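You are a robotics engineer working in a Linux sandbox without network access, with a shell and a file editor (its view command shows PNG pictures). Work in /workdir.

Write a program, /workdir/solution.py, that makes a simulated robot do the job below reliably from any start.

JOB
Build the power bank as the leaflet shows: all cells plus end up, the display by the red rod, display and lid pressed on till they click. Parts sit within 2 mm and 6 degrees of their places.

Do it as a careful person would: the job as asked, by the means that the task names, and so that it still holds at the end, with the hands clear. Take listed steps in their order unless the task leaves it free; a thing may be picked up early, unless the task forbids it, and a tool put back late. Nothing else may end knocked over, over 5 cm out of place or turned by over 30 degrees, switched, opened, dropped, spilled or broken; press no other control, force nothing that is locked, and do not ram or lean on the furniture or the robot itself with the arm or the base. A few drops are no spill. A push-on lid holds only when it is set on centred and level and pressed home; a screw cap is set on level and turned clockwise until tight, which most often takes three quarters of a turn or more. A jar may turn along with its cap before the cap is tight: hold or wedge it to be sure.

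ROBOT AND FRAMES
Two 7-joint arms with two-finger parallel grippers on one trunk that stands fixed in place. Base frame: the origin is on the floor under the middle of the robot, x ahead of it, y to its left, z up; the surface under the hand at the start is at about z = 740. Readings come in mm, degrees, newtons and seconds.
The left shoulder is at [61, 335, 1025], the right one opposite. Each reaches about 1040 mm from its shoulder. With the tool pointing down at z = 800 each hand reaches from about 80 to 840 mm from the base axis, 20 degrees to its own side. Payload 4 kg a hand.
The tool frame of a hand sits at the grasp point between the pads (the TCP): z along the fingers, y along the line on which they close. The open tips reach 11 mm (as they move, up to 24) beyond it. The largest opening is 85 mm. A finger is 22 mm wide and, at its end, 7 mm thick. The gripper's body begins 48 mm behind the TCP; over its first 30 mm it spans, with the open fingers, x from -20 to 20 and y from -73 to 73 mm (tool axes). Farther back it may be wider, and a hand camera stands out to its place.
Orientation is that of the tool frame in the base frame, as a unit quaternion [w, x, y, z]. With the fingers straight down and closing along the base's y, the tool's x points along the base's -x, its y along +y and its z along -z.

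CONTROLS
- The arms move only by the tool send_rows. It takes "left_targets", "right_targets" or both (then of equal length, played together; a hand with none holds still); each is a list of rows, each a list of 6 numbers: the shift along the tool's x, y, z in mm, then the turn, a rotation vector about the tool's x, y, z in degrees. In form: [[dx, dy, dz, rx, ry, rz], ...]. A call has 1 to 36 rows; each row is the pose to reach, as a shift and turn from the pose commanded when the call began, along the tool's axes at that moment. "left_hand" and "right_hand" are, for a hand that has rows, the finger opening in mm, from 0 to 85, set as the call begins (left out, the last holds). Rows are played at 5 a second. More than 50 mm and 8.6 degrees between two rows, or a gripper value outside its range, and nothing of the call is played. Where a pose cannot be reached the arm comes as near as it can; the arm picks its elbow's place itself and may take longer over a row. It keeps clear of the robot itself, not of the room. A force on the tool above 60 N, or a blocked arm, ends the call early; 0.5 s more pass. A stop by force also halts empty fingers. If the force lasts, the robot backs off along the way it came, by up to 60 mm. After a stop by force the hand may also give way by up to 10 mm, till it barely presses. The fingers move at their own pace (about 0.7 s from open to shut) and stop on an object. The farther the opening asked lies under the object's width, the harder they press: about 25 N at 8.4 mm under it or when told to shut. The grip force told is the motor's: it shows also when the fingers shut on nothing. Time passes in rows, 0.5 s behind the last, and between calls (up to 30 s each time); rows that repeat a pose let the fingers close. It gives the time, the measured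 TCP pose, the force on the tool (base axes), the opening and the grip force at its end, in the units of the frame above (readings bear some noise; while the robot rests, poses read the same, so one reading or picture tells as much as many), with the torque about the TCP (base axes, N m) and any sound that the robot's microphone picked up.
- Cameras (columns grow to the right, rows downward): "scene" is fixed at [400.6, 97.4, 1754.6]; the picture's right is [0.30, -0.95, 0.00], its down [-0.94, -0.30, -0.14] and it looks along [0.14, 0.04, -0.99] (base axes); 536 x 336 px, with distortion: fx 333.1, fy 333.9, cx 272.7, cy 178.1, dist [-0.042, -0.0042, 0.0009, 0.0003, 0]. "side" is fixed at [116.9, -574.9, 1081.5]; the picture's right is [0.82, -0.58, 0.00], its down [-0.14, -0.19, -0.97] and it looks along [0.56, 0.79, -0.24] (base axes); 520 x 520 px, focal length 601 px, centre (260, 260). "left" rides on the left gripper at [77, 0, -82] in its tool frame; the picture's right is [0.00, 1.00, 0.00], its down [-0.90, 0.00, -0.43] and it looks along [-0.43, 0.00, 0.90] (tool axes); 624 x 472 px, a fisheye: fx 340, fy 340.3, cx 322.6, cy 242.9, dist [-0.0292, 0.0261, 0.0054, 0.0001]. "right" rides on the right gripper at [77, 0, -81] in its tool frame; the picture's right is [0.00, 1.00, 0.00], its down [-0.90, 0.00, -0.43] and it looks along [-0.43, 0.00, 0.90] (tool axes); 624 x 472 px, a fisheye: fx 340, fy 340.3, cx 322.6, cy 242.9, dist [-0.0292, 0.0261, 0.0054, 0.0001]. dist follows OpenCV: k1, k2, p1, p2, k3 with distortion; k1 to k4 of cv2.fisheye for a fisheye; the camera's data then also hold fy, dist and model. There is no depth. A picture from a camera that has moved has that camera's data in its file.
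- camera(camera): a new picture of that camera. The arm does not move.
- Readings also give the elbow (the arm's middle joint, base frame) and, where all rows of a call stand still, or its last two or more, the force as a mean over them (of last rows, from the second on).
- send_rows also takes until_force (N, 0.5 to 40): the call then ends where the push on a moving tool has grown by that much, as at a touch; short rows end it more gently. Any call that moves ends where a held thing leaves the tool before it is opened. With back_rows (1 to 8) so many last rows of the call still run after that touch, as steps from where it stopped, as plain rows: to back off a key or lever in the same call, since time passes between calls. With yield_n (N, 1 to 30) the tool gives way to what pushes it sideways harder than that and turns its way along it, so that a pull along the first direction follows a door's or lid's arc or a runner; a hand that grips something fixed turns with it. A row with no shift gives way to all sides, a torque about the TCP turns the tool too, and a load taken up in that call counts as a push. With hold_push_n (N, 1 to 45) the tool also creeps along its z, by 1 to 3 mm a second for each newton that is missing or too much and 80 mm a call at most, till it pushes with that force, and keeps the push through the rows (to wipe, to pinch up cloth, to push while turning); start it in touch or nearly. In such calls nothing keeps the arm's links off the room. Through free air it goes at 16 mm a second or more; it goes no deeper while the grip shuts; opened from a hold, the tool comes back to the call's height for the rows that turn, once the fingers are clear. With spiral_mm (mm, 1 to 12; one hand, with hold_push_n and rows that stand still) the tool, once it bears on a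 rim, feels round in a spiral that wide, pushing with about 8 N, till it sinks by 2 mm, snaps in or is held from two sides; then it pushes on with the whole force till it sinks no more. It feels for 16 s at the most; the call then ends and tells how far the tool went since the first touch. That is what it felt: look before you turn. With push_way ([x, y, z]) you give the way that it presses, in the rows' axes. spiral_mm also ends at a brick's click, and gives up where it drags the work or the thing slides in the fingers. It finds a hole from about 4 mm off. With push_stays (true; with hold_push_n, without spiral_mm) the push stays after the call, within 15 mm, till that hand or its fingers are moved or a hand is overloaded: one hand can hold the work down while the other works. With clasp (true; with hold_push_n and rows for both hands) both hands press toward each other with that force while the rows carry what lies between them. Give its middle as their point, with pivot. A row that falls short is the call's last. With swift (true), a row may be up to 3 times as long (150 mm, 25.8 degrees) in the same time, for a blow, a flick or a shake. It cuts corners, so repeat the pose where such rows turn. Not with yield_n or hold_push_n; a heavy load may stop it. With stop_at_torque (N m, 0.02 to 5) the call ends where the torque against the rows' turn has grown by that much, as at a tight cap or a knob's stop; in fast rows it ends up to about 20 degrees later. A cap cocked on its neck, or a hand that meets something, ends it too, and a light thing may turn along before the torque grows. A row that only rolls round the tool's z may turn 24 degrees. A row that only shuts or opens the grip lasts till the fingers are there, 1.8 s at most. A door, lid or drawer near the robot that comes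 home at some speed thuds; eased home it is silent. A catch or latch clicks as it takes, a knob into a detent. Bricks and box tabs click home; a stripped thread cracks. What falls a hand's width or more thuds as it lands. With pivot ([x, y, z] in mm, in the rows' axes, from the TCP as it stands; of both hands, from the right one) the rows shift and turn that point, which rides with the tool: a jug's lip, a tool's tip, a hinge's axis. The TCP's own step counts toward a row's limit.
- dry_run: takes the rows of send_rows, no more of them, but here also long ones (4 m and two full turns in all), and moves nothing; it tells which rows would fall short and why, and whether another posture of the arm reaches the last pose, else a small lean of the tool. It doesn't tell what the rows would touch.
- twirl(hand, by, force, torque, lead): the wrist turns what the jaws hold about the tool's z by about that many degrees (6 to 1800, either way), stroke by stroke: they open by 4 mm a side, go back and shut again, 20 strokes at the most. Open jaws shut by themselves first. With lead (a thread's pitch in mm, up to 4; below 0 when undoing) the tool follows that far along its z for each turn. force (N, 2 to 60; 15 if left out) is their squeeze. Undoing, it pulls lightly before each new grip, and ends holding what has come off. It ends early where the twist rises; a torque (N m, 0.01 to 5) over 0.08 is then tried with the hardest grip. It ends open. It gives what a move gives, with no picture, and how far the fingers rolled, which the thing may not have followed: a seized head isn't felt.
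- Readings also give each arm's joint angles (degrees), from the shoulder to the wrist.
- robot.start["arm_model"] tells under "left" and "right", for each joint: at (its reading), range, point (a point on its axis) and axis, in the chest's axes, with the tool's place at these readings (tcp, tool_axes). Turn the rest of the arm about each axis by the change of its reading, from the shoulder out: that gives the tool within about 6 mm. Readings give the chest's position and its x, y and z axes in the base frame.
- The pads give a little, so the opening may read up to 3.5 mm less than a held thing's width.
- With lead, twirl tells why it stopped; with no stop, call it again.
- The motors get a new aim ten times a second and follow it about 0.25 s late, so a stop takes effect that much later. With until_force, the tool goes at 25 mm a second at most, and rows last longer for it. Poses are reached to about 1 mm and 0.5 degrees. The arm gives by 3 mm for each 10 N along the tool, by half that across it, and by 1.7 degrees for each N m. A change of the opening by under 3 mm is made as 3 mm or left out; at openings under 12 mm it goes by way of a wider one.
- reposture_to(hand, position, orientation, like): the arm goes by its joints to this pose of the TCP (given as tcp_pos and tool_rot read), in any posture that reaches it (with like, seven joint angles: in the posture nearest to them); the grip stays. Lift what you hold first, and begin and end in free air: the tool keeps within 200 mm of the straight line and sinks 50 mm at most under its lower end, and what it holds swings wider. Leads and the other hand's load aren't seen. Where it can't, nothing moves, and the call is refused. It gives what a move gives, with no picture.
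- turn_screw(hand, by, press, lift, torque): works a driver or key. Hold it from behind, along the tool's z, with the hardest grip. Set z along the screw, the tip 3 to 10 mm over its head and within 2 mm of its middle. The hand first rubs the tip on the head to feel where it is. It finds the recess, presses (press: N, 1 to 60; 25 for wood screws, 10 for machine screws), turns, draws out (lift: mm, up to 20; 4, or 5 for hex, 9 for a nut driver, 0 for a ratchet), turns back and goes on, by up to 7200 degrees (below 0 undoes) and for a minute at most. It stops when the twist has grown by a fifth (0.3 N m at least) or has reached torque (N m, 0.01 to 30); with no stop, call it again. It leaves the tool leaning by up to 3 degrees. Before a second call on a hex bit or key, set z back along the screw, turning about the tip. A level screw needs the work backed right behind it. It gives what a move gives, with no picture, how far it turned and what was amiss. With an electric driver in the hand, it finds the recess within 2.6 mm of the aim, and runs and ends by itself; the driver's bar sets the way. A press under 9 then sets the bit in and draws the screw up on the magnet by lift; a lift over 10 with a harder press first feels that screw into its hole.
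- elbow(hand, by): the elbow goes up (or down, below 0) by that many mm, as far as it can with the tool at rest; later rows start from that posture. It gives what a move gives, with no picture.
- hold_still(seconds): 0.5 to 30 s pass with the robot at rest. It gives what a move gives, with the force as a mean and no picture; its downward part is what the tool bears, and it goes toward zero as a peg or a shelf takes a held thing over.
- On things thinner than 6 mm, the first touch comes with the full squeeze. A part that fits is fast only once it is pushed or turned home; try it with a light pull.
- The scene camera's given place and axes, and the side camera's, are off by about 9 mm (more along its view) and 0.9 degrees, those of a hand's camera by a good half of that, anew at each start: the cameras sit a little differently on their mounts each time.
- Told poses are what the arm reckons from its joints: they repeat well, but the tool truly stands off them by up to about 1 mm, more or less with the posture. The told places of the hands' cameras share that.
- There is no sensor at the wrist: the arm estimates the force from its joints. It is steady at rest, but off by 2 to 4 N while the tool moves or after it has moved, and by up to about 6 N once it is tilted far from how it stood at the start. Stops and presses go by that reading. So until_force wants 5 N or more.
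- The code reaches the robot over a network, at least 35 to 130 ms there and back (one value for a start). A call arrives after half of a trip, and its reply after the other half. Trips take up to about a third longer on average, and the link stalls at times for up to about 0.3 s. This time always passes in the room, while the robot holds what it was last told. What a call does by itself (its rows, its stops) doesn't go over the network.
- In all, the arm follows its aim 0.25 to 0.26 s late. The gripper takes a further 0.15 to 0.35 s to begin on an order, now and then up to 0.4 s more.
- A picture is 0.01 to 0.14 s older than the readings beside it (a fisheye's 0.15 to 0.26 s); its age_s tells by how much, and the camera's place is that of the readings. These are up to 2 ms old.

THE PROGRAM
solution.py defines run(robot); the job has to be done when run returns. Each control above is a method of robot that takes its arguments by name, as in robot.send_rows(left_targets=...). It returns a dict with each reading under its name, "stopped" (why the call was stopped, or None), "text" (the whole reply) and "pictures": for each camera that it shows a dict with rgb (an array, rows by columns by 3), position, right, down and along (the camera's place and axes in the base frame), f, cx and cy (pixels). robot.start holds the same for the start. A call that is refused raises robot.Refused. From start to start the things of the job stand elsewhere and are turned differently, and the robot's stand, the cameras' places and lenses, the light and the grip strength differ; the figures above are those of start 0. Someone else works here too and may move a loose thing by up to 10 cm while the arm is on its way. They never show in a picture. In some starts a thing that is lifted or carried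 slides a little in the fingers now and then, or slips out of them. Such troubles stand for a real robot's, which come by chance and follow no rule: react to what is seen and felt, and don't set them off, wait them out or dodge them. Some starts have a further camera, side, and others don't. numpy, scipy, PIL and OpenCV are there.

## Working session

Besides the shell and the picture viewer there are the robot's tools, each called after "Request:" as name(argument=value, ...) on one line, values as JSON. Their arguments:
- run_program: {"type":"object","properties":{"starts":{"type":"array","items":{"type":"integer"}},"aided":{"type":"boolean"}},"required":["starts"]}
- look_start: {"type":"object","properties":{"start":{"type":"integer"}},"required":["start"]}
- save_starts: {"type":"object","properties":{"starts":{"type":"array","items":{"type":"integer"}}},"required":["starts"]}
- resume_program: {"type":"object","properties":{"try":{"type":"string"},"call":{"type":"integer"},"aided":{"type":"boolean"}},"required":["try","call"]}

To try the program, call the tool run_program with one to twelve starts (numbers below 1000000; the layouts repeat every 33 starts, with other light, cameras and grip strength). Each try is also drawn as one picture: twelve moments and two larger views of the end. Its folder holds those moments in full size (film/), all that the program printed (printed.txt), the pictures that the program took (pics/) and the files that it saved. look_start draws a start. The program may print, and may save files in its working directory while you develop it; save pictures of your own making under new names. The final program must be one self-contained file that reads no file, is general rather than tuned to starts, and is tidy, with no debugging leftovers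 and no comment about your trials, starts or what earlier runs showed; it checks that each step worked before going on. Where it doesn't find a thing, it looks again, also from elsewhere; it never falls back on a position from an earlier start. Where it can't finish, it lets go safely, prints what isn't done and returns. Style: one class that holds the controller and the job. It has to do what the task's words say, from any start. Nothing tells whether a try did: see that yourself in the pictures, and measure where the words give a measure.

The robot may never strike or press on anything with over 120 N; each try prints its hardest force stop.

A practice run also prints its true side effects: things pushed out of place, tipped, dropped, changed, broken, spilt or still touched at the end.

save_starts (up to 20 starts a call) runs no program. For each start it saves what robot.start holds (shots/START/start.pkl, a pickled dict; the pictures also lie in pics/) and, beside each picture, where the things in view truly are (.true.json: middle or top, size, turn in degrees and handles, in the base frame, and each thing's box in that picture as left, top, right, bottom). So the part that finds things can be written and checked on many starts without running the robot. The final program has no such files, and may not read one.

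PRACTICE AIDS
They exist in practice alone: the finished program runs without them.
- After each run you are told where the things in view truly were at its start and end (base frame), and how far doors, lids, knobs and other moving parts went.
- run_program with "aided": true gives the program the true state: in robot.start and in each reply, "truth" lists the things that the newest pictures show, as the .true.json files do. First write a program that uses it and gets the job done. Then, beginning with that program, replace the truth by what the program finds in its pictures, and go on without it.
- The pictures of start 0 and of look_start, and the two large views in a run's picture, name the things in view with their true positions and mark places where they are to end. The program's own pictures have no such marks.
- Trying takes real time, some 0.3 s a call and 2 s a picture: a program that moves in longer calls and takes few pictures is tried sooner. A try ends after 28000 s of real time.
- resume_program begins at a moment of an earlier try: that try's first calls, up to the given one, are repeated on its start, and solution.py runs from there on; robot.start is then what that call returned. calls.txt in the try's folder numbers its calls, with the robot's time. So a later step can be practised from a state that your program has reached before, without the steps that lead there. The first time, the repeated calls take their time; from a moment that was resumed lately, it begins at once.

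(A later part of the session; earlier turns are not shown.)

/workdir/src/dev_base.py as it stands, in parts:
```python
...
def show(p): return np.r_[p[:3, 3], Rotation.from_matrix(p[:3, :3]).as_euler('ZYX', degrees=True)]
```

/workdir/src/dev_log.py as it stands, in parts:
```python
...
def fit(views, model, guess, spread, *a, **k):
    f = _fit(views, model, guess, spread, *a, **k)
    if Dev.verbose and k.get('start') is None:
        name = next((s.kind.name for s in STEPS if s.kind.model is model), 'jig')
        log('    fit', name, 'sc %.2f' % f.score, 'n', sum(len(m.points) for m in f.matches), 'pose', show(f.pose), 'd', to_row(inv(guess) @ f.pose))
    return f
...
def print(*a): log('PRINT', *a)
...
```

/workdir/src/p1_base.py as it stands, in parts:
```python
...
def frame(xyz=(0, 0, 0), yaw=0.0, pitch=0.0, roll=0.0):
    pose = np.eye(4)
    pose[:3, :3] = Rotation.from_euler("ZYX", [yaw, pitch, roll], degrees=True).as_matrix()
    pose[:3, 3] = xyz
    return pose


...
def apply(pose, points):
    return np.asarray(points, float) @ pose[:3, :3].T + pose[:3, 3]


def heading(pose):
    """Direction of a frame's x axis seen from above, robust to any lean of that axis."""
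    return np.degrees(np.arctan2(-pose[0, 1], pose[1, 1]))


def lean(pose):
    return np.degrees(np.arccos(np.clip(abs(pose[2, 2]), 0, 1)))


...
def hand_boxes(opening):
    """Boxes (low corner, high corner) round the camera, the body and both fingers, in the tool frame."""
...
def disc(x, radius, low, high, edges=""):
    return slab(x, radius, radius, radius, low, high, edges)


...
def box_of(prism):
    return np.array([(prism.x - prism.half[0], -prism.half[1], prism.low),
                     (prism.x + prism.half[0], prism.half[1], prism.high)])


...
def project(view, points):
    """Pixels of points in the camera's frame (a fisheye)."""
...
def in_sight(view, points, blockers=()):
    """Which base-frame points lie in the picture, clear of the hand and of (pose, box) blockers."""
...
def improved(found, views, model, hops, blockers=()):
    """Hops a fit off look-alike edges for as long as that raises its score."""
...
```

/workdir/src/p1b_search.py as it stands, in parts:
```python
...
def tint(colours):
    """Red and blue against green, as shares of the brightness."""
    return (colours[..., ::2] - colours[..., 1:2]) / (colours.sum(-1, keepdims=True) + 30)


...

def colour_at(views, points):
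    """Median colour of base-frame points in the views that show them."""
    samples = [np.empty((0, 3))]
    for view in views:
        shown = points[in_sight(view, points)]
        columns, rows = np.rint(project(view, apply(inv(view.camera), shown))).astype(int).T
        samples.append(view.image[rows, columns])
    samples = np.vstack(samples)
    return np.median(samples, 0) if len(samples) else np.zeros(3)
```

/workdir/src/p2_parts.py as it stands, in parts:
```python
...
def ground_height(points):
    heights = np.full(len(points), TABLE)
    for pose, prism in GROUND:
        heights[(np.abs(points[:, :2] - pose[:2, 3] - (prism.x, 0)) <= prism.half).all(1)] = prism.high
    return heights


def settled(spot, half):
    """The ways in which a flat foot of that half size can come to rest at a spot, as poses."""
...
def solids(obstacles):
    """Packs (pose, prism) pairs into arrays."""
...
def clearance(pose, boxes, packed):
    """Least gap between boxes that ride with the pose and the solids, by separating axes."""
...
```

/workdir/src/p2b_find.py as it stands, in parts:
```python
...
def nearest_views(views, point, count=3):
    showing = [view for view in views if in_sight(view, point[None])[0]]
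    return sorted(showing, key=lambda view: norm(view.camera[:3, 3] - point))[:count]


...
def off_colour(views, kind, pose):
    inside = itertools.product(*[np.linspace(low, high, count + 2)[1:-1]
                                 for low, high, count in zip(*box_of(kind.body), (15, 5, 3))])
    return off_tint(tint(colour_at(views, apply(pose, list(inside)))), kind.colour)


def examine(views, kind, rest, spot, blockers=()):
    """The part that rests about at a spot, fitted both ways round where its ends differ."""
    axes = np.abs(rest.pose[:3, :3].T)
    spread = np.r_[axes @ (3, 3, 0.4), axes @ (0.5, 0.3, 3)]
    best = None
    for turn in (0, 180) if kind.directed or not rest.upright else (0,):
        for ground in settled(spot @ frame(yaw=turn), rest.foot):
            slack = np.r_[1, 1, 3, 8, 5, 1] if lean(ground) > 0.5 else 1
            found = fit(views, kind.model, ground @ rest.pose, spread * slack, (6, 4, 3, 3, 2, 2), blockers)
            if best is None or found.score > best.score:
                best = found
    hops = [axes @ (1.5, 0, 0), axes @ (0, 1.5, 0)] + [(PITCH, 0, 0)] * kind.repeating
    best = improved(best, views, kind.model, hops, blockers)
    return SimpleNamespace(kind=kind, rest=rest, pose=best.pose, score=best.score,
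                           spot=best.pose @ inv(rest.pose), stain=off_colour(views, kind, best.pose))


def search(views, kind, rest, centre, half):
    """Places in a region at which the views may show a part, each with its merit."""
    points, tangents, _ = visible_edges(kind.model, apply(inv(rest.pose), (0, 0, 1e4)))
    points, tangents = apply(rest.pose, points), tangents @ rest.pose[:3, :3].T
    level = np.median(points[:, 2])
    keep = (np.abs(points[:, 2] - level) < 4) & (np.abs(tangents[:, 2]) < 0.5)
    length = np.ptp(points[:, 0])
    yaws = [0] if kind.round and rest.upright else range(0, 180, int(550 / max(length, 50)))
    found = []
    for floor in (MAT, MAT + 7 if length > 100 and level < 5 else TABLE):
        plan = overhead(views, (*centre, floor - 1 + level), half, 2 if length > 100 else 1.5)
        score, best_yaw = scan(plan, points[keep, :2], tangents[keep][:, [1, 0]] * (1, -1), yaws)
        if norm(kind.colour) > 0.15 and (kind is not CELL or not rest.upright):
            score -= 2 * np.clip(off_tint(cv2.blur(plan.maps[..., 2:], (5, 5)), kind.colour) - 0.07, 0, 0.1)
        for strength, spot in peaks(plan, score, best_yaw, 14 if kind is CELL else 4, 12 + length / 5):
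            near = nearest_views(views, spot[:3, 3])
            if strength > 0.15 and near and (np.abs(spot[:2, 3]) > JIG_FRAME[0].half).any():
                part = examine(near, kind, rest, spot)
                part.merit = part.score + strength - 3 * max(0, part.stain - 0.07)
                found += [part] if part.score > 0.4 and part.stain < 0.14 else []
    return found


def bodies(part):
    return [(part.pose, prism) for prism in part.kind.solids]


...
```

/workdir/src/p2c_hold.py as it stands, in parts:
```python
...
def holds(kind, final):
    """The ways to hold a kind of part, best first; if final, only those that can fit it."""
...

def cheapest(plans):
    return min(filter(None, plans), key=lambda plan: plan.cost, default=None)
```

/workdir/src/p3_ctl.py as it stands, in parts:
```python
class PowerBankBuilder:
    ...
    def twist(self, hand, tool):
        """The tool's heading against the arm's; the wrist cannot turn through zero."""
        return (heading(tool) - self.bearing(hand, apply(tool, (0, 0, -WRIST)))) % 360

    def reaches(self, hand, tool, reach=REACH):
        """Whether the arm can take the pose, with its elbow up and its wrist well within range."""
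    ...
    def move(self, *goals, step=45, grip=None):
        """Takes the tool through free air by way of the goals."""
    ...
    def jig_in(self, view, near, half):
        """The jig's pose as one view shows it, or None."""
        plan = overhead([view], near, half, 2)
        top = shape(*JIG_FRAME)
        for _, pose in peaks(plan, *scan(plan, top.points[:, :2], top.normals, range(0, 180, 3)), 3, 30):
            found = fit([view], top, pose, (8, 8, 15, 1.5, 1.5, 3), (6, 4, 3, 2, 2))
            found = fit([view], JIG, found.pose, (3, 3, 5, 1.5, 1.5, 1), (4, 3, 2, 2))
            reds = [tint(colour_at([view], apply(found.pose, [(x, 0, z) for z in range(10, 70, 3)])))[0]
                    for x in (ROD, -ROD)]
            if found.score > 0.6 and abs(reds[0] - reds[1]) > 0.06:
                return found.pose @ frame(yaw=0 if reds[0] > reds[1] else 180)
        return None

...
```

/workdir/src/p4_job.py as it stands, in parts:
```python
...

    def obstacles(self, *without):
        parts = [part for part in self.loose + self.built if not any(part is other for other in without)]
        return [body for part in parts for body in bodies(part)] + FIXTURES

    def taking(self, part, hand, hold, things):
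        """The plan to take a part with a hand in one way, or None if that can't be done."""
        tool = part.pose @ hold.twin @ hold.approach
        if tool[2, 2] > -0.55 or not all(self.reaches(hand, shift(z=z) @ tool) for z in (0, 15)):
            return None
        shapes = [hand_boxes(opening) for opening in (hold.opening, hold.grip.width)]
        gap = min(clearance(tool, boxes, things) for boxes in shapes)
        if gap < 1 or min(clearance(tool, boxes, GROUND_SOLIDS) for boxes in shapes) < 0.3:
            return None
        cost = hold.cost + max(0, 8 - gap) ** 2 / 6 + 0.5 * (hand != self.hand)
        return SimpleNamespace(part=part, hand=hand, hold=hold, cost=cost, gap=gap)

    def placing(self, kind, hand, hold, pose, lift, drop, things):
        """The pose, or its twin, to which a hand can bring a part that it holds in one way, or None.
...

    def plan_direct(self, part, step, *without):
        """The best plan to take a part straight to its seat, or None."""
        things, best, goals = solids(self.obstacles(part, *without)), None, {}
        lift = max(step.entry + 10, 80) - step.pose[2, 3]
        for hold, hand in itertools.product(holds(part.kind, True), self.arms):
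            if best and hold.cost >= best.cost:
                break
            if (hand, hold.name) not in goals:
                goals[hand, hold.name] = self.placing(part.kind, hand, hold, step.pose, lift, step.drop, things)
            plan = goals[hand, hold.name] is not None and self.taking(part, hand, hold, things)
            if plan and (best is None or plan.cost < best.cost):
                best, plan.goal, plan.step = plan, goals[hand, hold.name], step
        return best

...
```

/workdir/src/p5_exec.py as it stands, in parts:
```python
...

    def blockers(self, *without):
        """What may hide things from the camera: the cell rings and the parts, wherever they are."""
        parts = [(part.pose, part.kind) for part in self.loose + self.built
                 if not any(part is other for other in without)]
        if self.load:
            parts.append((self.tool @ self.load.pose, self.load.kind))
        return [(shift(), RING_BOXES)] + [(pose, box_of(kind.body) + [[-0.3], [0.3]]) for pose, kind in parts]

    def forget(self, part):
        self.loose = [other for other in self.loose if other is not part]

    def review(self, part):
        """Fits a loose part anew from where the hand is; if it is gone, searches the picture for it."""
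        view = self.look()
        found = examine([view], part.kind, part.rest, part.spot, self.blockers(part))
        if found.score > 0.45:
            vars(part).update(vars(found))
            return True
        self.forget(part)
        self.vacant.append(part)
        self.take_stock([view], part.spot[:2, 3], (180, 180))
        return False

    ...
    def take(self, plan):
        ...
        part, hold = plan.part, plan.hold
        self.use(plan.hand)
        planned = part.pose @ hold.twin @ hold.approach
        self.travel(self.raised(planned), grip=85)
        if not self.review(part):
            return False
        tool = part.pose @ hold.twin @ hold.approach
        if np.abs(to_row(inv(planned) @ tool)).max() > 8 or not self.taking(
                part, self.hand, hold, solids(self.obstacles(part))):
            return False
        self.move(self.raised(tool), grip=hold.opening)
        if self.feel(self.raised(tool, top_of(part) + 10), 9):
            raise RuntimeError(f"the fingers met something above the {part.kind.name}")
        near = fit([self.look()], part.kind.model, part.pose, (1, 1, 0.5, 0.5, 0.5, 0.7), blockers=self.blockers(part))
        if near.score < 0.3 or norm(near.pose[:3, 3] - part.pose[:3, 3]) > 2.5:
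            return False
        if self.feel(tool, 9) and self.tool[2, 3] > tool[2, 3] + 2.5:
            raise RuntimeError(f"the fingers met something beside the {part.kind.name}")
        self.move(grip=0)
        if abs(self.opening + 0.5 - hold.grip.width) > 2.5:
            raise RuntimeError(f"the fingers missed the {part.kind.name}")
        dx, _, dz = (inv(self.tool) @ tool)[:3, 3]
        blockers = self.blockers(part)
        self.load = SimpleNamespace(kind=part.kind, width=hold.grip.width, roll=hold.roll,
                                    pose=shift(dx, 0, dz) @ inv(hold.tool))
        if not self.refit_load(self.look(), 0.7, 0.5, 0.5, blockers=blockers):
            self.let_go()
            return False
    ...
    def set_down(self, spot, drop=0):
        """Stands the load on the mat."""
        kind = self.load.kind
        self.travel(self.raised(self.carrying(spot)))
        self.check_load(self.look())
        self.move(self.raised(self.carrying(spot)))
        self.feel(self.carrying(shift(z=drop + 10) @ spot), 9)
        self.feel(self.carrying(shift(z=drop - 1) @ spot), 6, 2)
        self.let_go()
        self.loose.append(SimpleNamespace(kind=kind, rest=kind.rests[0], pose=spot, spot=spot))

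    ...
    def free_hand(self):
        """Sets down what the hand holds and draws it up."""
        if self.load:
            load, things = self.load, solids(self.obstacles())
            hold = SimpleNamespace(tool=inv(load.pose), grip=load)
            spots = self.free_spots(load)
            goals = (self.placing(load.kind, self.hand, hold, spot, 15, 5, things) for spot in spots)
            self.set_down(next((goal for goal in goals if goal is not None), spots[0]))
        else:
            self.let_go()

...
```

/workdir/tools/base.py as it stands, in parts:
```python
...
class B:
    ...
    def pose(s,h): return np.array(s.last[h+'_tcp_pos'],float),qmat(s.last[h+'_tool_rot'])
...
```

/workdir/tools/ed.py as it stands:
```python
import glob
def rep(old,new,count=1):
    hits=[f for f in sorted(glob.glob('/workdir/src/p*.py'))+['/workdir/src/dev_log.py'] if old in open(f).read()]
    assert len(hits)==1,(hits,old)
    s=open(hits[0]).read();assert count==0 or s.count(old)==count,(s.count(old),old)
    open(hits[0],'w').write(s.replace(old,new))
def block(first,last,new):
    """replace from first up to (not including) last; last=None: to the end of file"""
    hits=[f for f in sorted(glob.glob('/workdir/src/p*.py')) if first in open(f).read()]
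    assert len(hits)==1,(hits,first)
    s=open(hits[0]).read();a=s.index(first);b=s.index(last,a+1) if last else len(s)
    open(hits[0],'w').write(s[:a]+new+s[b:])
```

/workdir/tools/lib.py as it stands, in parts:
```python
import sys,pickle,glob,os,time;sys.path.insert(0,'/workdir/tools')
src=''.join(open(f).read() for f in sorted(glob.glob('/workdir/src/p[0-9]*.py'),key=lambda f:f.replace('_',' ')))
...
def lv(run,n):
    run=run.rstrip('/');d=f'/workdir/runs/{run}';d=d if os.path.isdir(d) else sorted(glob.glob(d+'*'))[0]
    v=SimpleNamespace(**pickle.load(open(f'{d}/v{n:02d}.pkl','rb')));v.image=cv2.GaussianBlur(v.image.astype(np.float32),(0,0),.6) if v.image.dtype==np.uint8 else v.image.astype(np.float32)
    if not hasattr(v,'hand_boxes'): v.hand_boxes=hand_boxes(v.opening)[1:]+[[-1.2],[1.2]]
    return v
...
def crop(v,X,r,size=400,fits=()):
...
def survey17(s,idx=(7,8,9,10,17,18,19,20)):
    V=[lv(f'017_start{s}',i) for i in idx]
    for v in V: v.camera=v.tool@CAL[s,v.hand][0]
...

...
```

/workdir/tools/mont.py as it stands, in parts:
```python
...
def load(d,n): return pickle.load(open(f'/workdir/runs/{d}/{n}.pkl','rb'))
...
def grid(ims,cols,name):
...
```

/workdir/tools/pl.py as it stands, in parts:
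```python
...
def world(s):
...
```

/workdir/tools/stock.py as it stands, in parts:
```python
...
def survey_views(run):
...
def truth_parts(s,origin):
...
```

View /workdir/view/a.png

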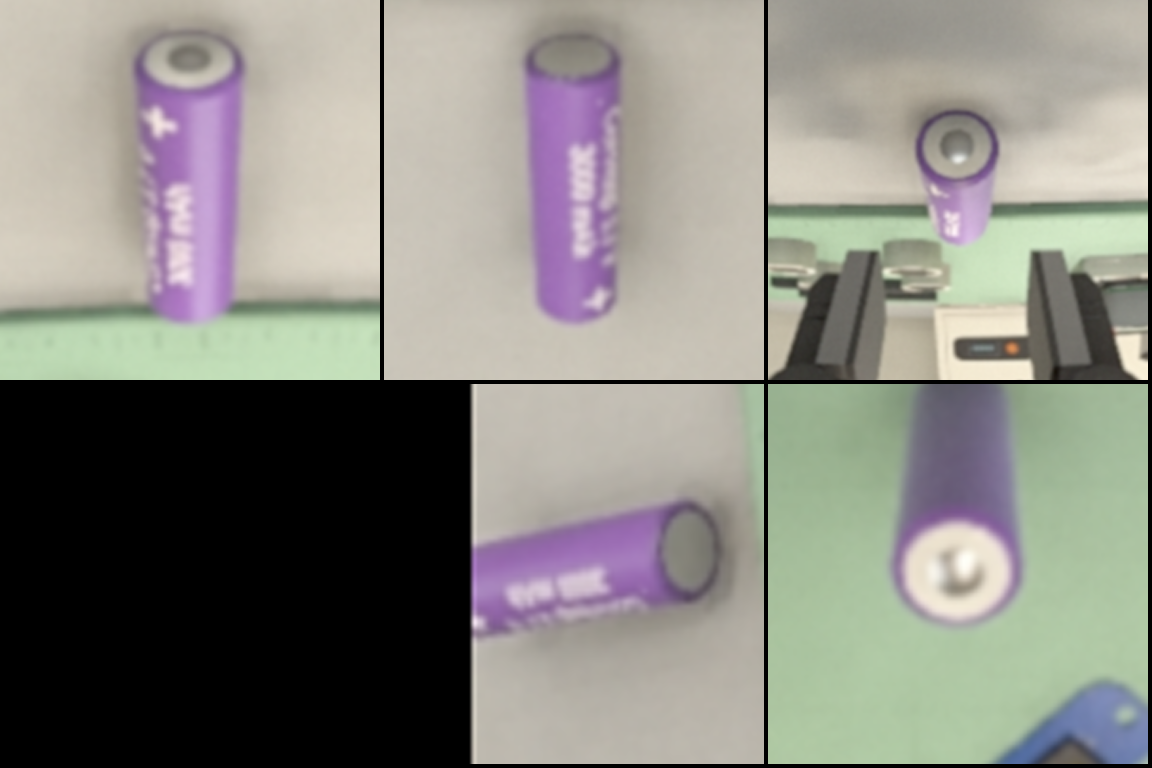

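```bash
cd /workdir/tools; export OMP_NUM_THREADS=1 OPENBLAS_NUM_THREADS=1; cat > /tmp/e2.py <<'EOF'
import sys; sys.path.insert(0,'/workdir/tools')
from ed import *
block('def examine(', 'def search(', '''def plus_ahead(views, pose):
    """Above zero if the views show a cell's plus end where the pose has it: the other end is a plain disc."""
    face = [(r * np.cos(angle), r * np.sin(angle), 65) for r in (1.5, 3, 5) for angle in np.arange(12) * np.pi / 6]
    vote = 0
    for sign, end in ((1, pose), (-1, pose @ frame((0, 0, 65), pitch=180))):
        for view in views:
            eye = apply(inv(end), view.camera[:3, 3]) - (0, 0, 65)
            shades = colours_at([view], apply(end, face)).sum(1)
            if len(shades) == len(face) and eye[2] > 0.3 * norm(eye):
                vote += sign * eye[2] / (eye @ eye) * min(shades.std() / shades.mean() - 0.05, 0.05)
    return vote


def examine(views, kind, rest, spot, blockers=()):
    """The part that rests about at a spot, fitted both ways round where its ends differ."""
    axes = np.abs(rest.pose[:3, :3].T)
    spread = np.r_[axes @ (3, 3, 0.4), axes @ (0.5, 0.3, 3)]
    best = None
    for turn in (0, 180) if kind.directed or (kind is BUTTON and not rest.upright) else (0,):
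        for ground in settled(spot @ frame(yaw=turn), rest.foot):
            slack = np.r_[1, 1, 3, 8, 5, 1] if lean(ground) > 0.5 else 1
            found = fit(views, kind.model, ground @ rest.pose, spread * slack, (6, 4, 3, 3, 2, 2), blockers)
            if best is None or found.score > best.score:
                best = found
    hops = [axes @ (1.5, 0, 0), axes @ (0, 1.5, 0)] + [(PITCH, 0, 0)] * kind.repeating
    best = improved(best, views, kind.model, hops, blockers)
    spot = best.pose @ inv(rest.pose)
    if kind is CELL and not rest.upright and plus_ahead(views, best.pose) < 0:
        spot = spot @ frame(yaw=180)
    return SimpleNamespace(kind=kind, rest=rest, pose=spot @ rest.pose, score=best.score, spot=spot,
                           stain=off_colour(views, kind, best.pose))


''')
block('def colour_at(',None,'''def colours_at(views, points):
    """Colours of base-frame points in the views that show them."""
    samples = [np.empty((0, 3))]
    for view in views:
        shown = points[in_sight(view, points)]
        columns, rows = np.rint(project(view, apply(inv(view.camera), shown))).astype(int).T
        samples.append(view.image[rows, columns])
    return np.vstack(samples)


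def tint_at(views, points):
    samples = colours_at(views, points)
    return tint(np.median(samples, 0)) if len(samples) else np.zeros(2)
''')
rep("tint(colour_at(views, apply(pose, list(inside))))","tint_at(views, apply(pose, list(inside)))")
rep("tint(colour_at([view], apply(found.pose, [(x, 0, z) for z in range(10, 70, 3)])))[0]","tint_at([view], apply(found.pose, [(x, 0, z) for z in range(10, 70, 3)]))[0]")
rep('''        self.move(grip=0)
        if abs(self.opening''','''        self.move(grip=hold.grip.width - 2)
        self.move(grip=0)
        if abs(self.opening''')
EOF
python3 /tmp/e2.py; cat > /tmp/v.py <<'EOF'
import sys; sys.path.insert(0,'/workdir/tools')
from stock import *
def spread(view,end):
    face = [(r * np.cos(angle), r * np.sin(angle), 65) for r in (1.5, 3, 5) for angle in np.arange(12) * np.pi / 6]
    eye = apply(inv(end), view.camera[:3, 3]) - (0, 0, 65); sh=colours_at([view], apply(end, face)).sum(1)
    return round(float(sh.std()/sh.mean()),3) if len(sh)==36 and eye[2]>.3*norm(eye) else None
for n in (19,54,55,56,57,61):
    v=lv('022_start2',n);p=examine([v],CELL,CELL.rests[1],frame((136.3,-151,-16.5),88))
    print(n,show(p.spot),p.score,spread(v,p.pose),spread(v,p.pose@frame((0,0,65),pitch=180)))
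for run in [os.path.basename(d) for d in sorted(glob.glob('/workdir/runs/02[012]_*'))]:
    s=int(run.split('start')[1]);V=survey_views(run);T=truth_parts(s,V[0].origin);o=[]
    for p in T:
        if p.kind is CELL and p.rest.upright:
            N=nearest_views(V,p.spot[:3,3]);q=examine(N,CELL,p.rest,p.spot);o.append(min(x for x in [spread(v,q.pose) for v in N] if x is not None))
    print(run,o)
EOF
python3 /tmp/v.py; python3 pl.py 1 5 29 32
```

```text
19 [ 136.15 -149.9   -16.56   87.76    0.04   -0.  ] 0.6881154912921429 0.058 None
54 [ 136.53 -151.06  -16.51  -92.45    0.      0.  ] 0.7244668089635672 0.245 None
55 [ 136.48 -150.29  -16.5    87.67   -0.02    0.  ] 0.6560420560449031 0.053 None
56 [ 136.38 -150.92  -16.54  -92.41   -0.03    0.  ] 0.7067535123983739 0.28 None
57 [ 136.23 -150.38  -16.5    87.64    0.     -0.  ] 0.7055023333410155 0.051 None
61 [ 136.2  -150.84  -16.49  -92.33   -0.05    0.  ] 0.8052942954973904 0.318 None
020_start10 [0.111, 0.121, 0.04, 0.128, 0.083, 0.044]
020_start12 [0.189, 0.204, 0.194, 0.2, 0.178, 0.134]
020_start13 [0.249, 0.288, 0.148, 0.284, 0.239, 0.156]
020_start15 [0.247, 0.232, 0.137, 0.243, 0.208, 0.142]
020_start24 [0.305, 0.241, 0.142, 0.239, 0.216, 0.158]
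020_start26 [0.206, 0.228, 0.138, 0.254, 0.362, 0.147]
020_start3 [0.209, 0.236, 0.101, 0.16, 0.142, 0.11]
020_start6 [0.143, 0.196, 0.122, 0.179, 0.134, 0.098]
020_start7 [0.195, 0.288, 0.135, 0.291, 0.249, 0.195]
020_start9 [0.263, 0.177, 0.119, 0.182, 0.197, 0.112]
021_start10 [0.115, 0.137, 0.036, 0.118, 0.099, 0.038]
022_start13 [0.207, 0.247, 0.167, 0.273, 0.276, 0.151]
022_start2 [0.138, 0.127, 0.249, 0.146, 0.131]
1 r sleeve*l>NONE:grey holder | l l l l l *rt-60>l | l l *l't-30>l l l l 6s
5 rt-15o18 sleeve*l>NONE:grey holder | l l l l l lt-15 | l lt-15o11 *r't-15>l l l l 5s
29 rt-15o18 l | l l l l l *lt-45>l | l rt-30o11 NONE:display lt-15 lt-15 l 2s
32 l l | l l l l l *lt-45>l | lt-15o18 l rt-15 NONE:button l l 2s
```

```bash
cd /workdir/tools; export OMP_NUM_THREADS=1 OPENBLAS_NUM_THREADS=1; cat > /tmp/e3.py <<'EOF'
import sys; sys.path.insert(0,'/workdir/tools')
from ed import *
block('def plus_ahead(', '    """The part that rests about', '''def end_contrast(views, pose):
    """How patterned a cell's end is in its best view: the plus end has a button, the other is a plain disc."""
    face = apply(pose, [(r * np.cos(angle), r * np.sin(angle), 65)
                        for r in (1.5, 3, 4.7) for angle in np.arange(12) * np.pi / 6])
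    for view in sorted(views, key=lambda view: norm(view.camera[:3, 3] - face[0])):
        eye, shades = view.camera[:3, 3] - face[0], colours_at([view], face).sum(1)
        if len(shades) == len(face) and eye @ pose[:3, 2] > 0.35 * norm(eye):
            return shades.std() / shades.mean()
    return 0.12


def examine(views, kind, rest, spot, blockers=(), earlier=()):
''')
block('''    if kind is CELL and not rest.upright and plus_ahead''','def search(','''    seen_in = [*views, *earlier]
    if kind is CELL and not rest.upright:
        spot = max((spot, spot @ frame(yaw=180)), key=lambda spot: end_contrast(seen_in, spot @ rest.pose))
    return SimpleNamespace(kind=kind, rest=rest, spot=spot, pose=spot @ rest.pose, views=seen_in,
                           score=best.score, stain=off_colour(views, kind, best.pose))


def standing(kind, spot):
    return SimpleNamespace(kind=kind, rest=kind.rests[0], spot=spot, pose=spot, views=[])


''')
rep("part.spot, self.blockers(part))\n        if found.score","part.spot, self.blockers(part), part.views)\n        if found.score")
rep("self.loose.append(SimpleNamespace(kind=kind, rest=kind.rests[0], pose=spot, spot=spot))","self.loose.append(standing(kind, spot))")
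rep('''def cheapest(plans):''','''def without(parts, part):
    return [other for other in parts if other is not part]


def cheapest(plans):''')
block('    def obstacles(','    def taking(','''    def obstacles(self, parts):
        return solids([body for part in parts + self.built for body in bodies(part)] + FIXTURES)

''')
block('    def plan_direct(',None,'''    def plan_direct(self, part, others):
        """The best plan to take a part from among the others straight to its seat, or None."""
        step = next(step for step in STEPS[len(self.built):] if step.kind is part.kind)
        things, best, goals = self.obstacles(others), None, {}
        lift = max(step.entry + 10, 80) - step.pose[2, 3]
        for hold, hand in itertools.product(holds(part.kind, True), self.arms):
            if best and hold.cost >= best.cost:
                break
            if (hand, hold.name) not in goals:
                goals[hand, hold.name] = self.placing(part.kind, hand, hold, step.pose, lift, step.drop, things)
            plan = goals[hand, hold.name] is not None and self.taking(part, hand, hold, things)
            if plan and (best is None or plan.cost < best.cost):
                best, plan.goal, plan.step = plan, goals[hand, hold.name], step
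        return best

    def free_spots(self, kind, others):
        """Poses in which a part can be set down on the mat, the most open ones first."""
        things, box = self.obstacles(others), box_of(kind.body)
        spots = [frame((x, y, MAT), yaw) for y in (100, -72, 65, 135, 30, -30) for x in (0, -90, 90, -180, -260)
                 for yaw in range(0, 360 if kind.directed else 180, 180 if kind.round else 45)]
        gaps = [min(clearance(spot, box[None], things), 60) for spot in spots]
        return [spot for gap, spot in sorted(zip(gaps, spots), key=lambda pair: -pair[0] // 15)
                if gap > 15 and (ground_height(apply(spot, 1.2 * box)) == MAT).all()]

    def plan_detour(self, part, others, behind=None):
        """The best plan to set a part down where it can be taken anew for its step, or None.

        If another part is behind it, that one must be free to take afterwards.
        """
        things, plans = self.obstacles(others), []
        takings = (self.taking(part, hand, hold, things)
                   for hold, hand in itertools.product(holds(part.kind, False), self.arms))
        takings = sorted(itertools.islice(filter(None, takings), 40), key=lambda plan: plan.cost)
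        for spot in self.free_spots(part.kind, others)[:40] if takings else ():
            for plan in takings:
                drop = max(0, 0.8 - plan.hold.grip.tip)
                goal = self.placing(part.kind, plan.hand, plan.hold, spot, 15, drop, things)
                if goal is not None:
                    moved, rest = standing(part.kind, goal), without(others, behind)
                    onward = [self.plan_direct(moved, rest)]
                    if behind and onward[0]:
                        onward.append(self.plan_for(behind, rest + [moved]))
                    if all(onward):
                        cost = plan.cost + sum(later.cost for later in onward) + 7
                        plans.append(SimpleNamespace(**{**vars(plan), "cost": cost}, goal=goal, drop=drop, step=None))
                    break
            if len(plans) == 6:
                break
        return cheapest(plans)

    def plan_for(self, part, others):
        direct = self.plan_direct(part, others)
        return direct if direct and direct.cost < 8 else cheapest([direct, self.plan_detour(part, others)])

    def choose(self, step):
        """The next thing to do for a step: fit its part, move that part, or move one that is in the way."""
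        parts = [part for part in self.loose if part.kind is step.kind]
        plans = [self.plan_direct(part, without(self.loose, part)) for part in parts]
        if not any(plan and plan.cost < 8 for plan in plans):
            plans += [self.plan_detour(part, without(self.loose, part)) for part in parts]
        if not any(plan and plan.cost < 14 for plan in plans):
            for part, other in itertools.product(parts, self.loose):
                if other is not part and norm(other.pose[:2, 3] - part.pose[:2, 3]) < 170:
                    freed = self.plan_for(part, without(without(self.loose, part), other))
                    if freed and all(freed.cost + 7 < plan.cost for plan in plans if plan):
                        plans.append(self.plan_detour(other, without(self.loose, other), part))
        return cheapest(plans)
''')
rep("solids(self.obstacles(part))):","self.obstacles(without(self.loose, part))):")
rep('''            load, things = self.load, solids(self.obstacles())''','''            load, things = self.load, self.obstacles(self.loose)''')
rep("self.free_spots(load)","self.free_spots(load.kind, self.loose)")
block('    def blockers(','        if self.load:','''    def blockers(self, but=None):
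        """What may hide things from the camera: the cell rings and the parts, wherever they are."""
        parts = [(part.pose, part.kind) for part in without(self.loose + self.built, but)]
''')
block('    def forget(','    def review(','')
rep("self.forget(part)","self.loose = without(self.loose, part)",2)
rep("    *RINGS,\n","    *RINGS,\n")
EOF
python3 /tmp/e3.py; python3 pl.py 1 5 29 32 & python3 pl.py 3 7 9 26; wait
```

```text
3 r lo-36 | l l l l l l | l l r r l l 1s
7 rt-15 l | l l l l l lt-15 | l lt-15 *rt-15>lt-15 rt-15 l l 1s
9 rt-15o18 l | l l l l l l | lt-15o18 lt-15 *l't-30>l l l l 1s
26 rt-15o18 l | l l l l l l | l rt-30 *rt-15o8>l l *lr-8>l l 1s
1 r sleeve*l>l | l l l l l *rt-60>l | l l *rt-30>l l l l 5s
5 rt-15o18 sleeve*l>l | l l l l l lt-15 | l lt-15o11 *r't-15>l l l l 5s
29 rt-15o18 l | l l l l l *lt-45>l | l rt-30o11 NONE:display lt-15 lt-15 l 2s
32 l l | l l l l l *lt-45>l | lt-15o18 l rt-15 NONE:button l l 2s
```

```bash
cd /workdir/tools; export OMP_NUM_THREADS=1 OPENBLAS_NUM_THREADS=1; cat > /tmp/v.py <<'EOF'
import sys; sys.path.insert(0,'/workdir/tools')
from pl import *
for s,K in ((29,DISPLAY),(32,BUTTON)):
    B=world(s);p=[p for p in B.loose if p.kind is K][0];print(s,show(p.spot),{h:a.shoulder for h,a in B.arms.items()})
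    n=[i for i,st in enumerate(STEPS) if st.kind is K][0];B.built=STEPS[:n];B.loose=[q for q in B.loose if any(q.kind is st.kind for st in STEPS[n:])]
    things=B.obstacles(without(B.loose,p));seen=set()
    for h in holds(K,False):
        tool=p.pose@h.twin@h.approach
        if h.roll or tool[2,2]>-.55 or h.opening<h.grip.width+10 or abs(tool[2,1])>.2: continue
        w=apply(tool,(0,0,-WRIST));g=min(clearance(tool,hand_boxes(o),GROUND_SOLIDS) for o in (h.opening,h.grip.width));t=min(clearance(tool,hand_boxes(o),things) for o in (h.opening,h.grip.width))
        if norm(w-B.arms['right'].shoulder)<760: print(h.name,int(heading(h.twin)),'span %.0f'%norm(w-B.arms['right'].shoulder),'tw %.0f'%B.twist('right',tool),B.reaches('right',tool),'ground %.1f things %.1f'%(g,t))
EOF
python3 /tmp/v.py | head -70
```

```text
29 [313.  118.  -10.5 175.    0.    0. ] {'left': array([-154.6, -562.6,  268.3]), 'right': array([ 515. , -562.3,  268.3])}
(0, 0, 0, 0) 0 span 712 tw 68 True ground 2.2 things 54.7
(0, 0, 0, 180) 0 span 712 tw 248 True ground 2.2 things 54.7
(0, -8, 0, 0) 0 span 709 tw 69 True ground 2.2 things 54.7
(0, -8, 0, 180) 0 span 715 tw 248 True ground 2.2 things 54.7
(0, 8, 0, 0) 0 span 715 tw 68 True ground 2.2 things 54.7
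(0, 8, 0, 180) 0 span 709 tw 249 True ground 2.2 things 54.7
(0, 0, -15, 0) 0 span 747 tw 62 False ground 2.2 things 65.3
(0, 0, -15, 180) 0 span 684 tw 255 True ground 2.2 things 56.8
(1, 0, 0, 0) 0 span 712 tw 158 True ground 2.0 things 62.5
(1, 0, 0, 180) 0 span 712 tw 338 False ground 2.0 things 81.2
(1, -5, 0, 0) 0 span 717 tw 159 True ground 2.0 things 62.5
(1, -5, 0, 180) 0 span 707 tw 338 False ground 2.0 things 81.2
(1, 5, 0, 0) 0 span 707 tw 158 True ground 2.0 things 62.8
(1, 5, 0, 180) 0 span 717 tw 339 False ground 2.0 things 81.2
(0, -8, -15, 0) 0 span 744 tw 63 False ground 2.2 things 64.6
(0, -8, -15, 180) 0 span 686 tw 255 True ground 2.2 things 54.8
(0, 8, -15, 0) 0 span 751 tw 62 False ground 2.2 things 65.9
(0, 8, -15, 180) 0 span 682 tw 256 True ground 2.2 things 58.9
(1, 0, -15, 0) 0 span 632 tw 156 True ground 2.0 things 81.0
(0, 0, 15, 0) 0 span 684 tw 75 True ground 2.2 things 56.8
(0, 0, 15, 180) 0 span 747 tw 242 False ground 2.2 things 65.3
(1, -5, -15, 0) 0 span 637 tw 156 True ground 2.0 things 81.0
(0, -8, 15, 0) 0 span 682 tw 76 True ground 2.2 things 58.9
(0, -8, 15, 180) 0 span 751 tw 242 False ground 2.2 things 65.9
(0, 8, 15, 0) 0 span 686 tw 75 True ground 2.2 things 54.8
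(0, 8, 15, 180) 0 span 744 tw 243 False ground 2.2 things 64.6
(1, 0, 15, 180) 0 span 632 tw 336 False ground 2.0 things 54.6
(0, 0, -30, 180) 0 span 667 tw 262 True ground 2.2 things 65.1
(1, 5, 15, 180) 0 span 637 tw 336 False ground 2.0 things 54.6
(0, -8, -30, 180) 0 span 668 tw 261 True ground 2.2 things 61.1
(0, 8, -30, 180) 0 span 666 tw 263 True ground 2.2 things 65.1
(1, 0, -30, 0) 0 span 558 tw 152 True ground 2.0 things 62.6
(1, -5, -30, 0) 0 span 563 tw 152 True ground 2.0 things 62.6
(0, 0, 30, 0) 0 span 667 tw 82 True ground 2.2 things 65.1
(0, -8, 30, 0) 0 span 666 tw 83 True ground 2.2 things 65.1
(0, 8, 30, 0) 0 span 668 tw 81 True ground 2.2 things 61.1
(1, 0, 30, 180) 0 span 558 tw 332 False ground 2.0 things 23.7
(1, 5, 30, 180) 0 span 563 tw 332 False ground 2.0 things 23.7
(0, 0, -45, 180) 0 span 661 tw 268 True ground 2.2 things 65.1
(0, -8, -45, 180) 0 span 662 tw 267 True ground 2.2 things 65.1
(0, 8, -45, 180) 0 span 661 tw 269 True ground 2.2 things 65.1
(1, 0, -45, 0) 0 span 499 tw 148 True ground 2.0 things 39.4
(1, -5, -45, 0) 0 span 503 tw 149 True ground 2.0 things 39.4
(0, 0, 45, 0) 0 span 661 tw 88 True ground 2.2 things 65.1
(0, -8, 45, 0) 0 span 661 tw 89 True ground 2.2 things 65.1
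(0, 8, 45, 0) 0 span 662 tw 87 True ground 2.2 things 65.1
(1, 0, 45, 180) 0 span 499 tw 328 False ground 1.1 things -6.1
(1, 5, 45, 180) 0 span 503 tw 329 False ground 1.1 things -6.1
32 [351.  148.  -16.5  94.    0.    0. ] {'left': array([-105. , -512.4,  268.4]), 'right': array([ 565.2, -509.7,  268.4])}
```

```bash
cd /workdir/tools; export OMP_NUM_THREADS=1 OPENBLAS_NUM_THREADS=1; cat > /tmp/v.py <<'EOF'
import sys; sys.path.insert(0,'/workdir/tools')
from pl import *
print([t for t in things(8) if 'sleeve' in t['name']])
B=world(8);p=[p for p in B.loose if p.kind is SLEEVE][0];print(show(p.spot),{h:a.shoulder for h,a in B.arms.items()})
V,J=survey17(8);X=apply(B.arms['left'].origin,apply(p.pose,(0,0,44)))
ims=[crop(v,X,130,450) for v in V if in_sight(v,X[None])[0]][:1]
ims.append(crop(lv('022_start13',86),np.array([0,-56,140.]),200,450))
ims.append(crop(lv('022_start13',87),np.array([0,0,80.]),200,450))
grid(ims,3,'a')
EOF
python3 /tmp/v.py
```

```text
[{'name': 'aluminium sleeve', 'centre': [408.0, 410.0, 754.0], 'size': [146.0, 29.0, 88.0], 'yaw': 92.0, 'tilt': 90, 'foot_top_z': [740.0, 769.0], 'box': [478, 99, 587, 183]}]
[-280.  -162.   -16.5 -178.     0.     0. ] {'left': array([-205.5, -509.3,  268.2]), 'right': array([ 463.7, -513.7,  268.2])}
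```

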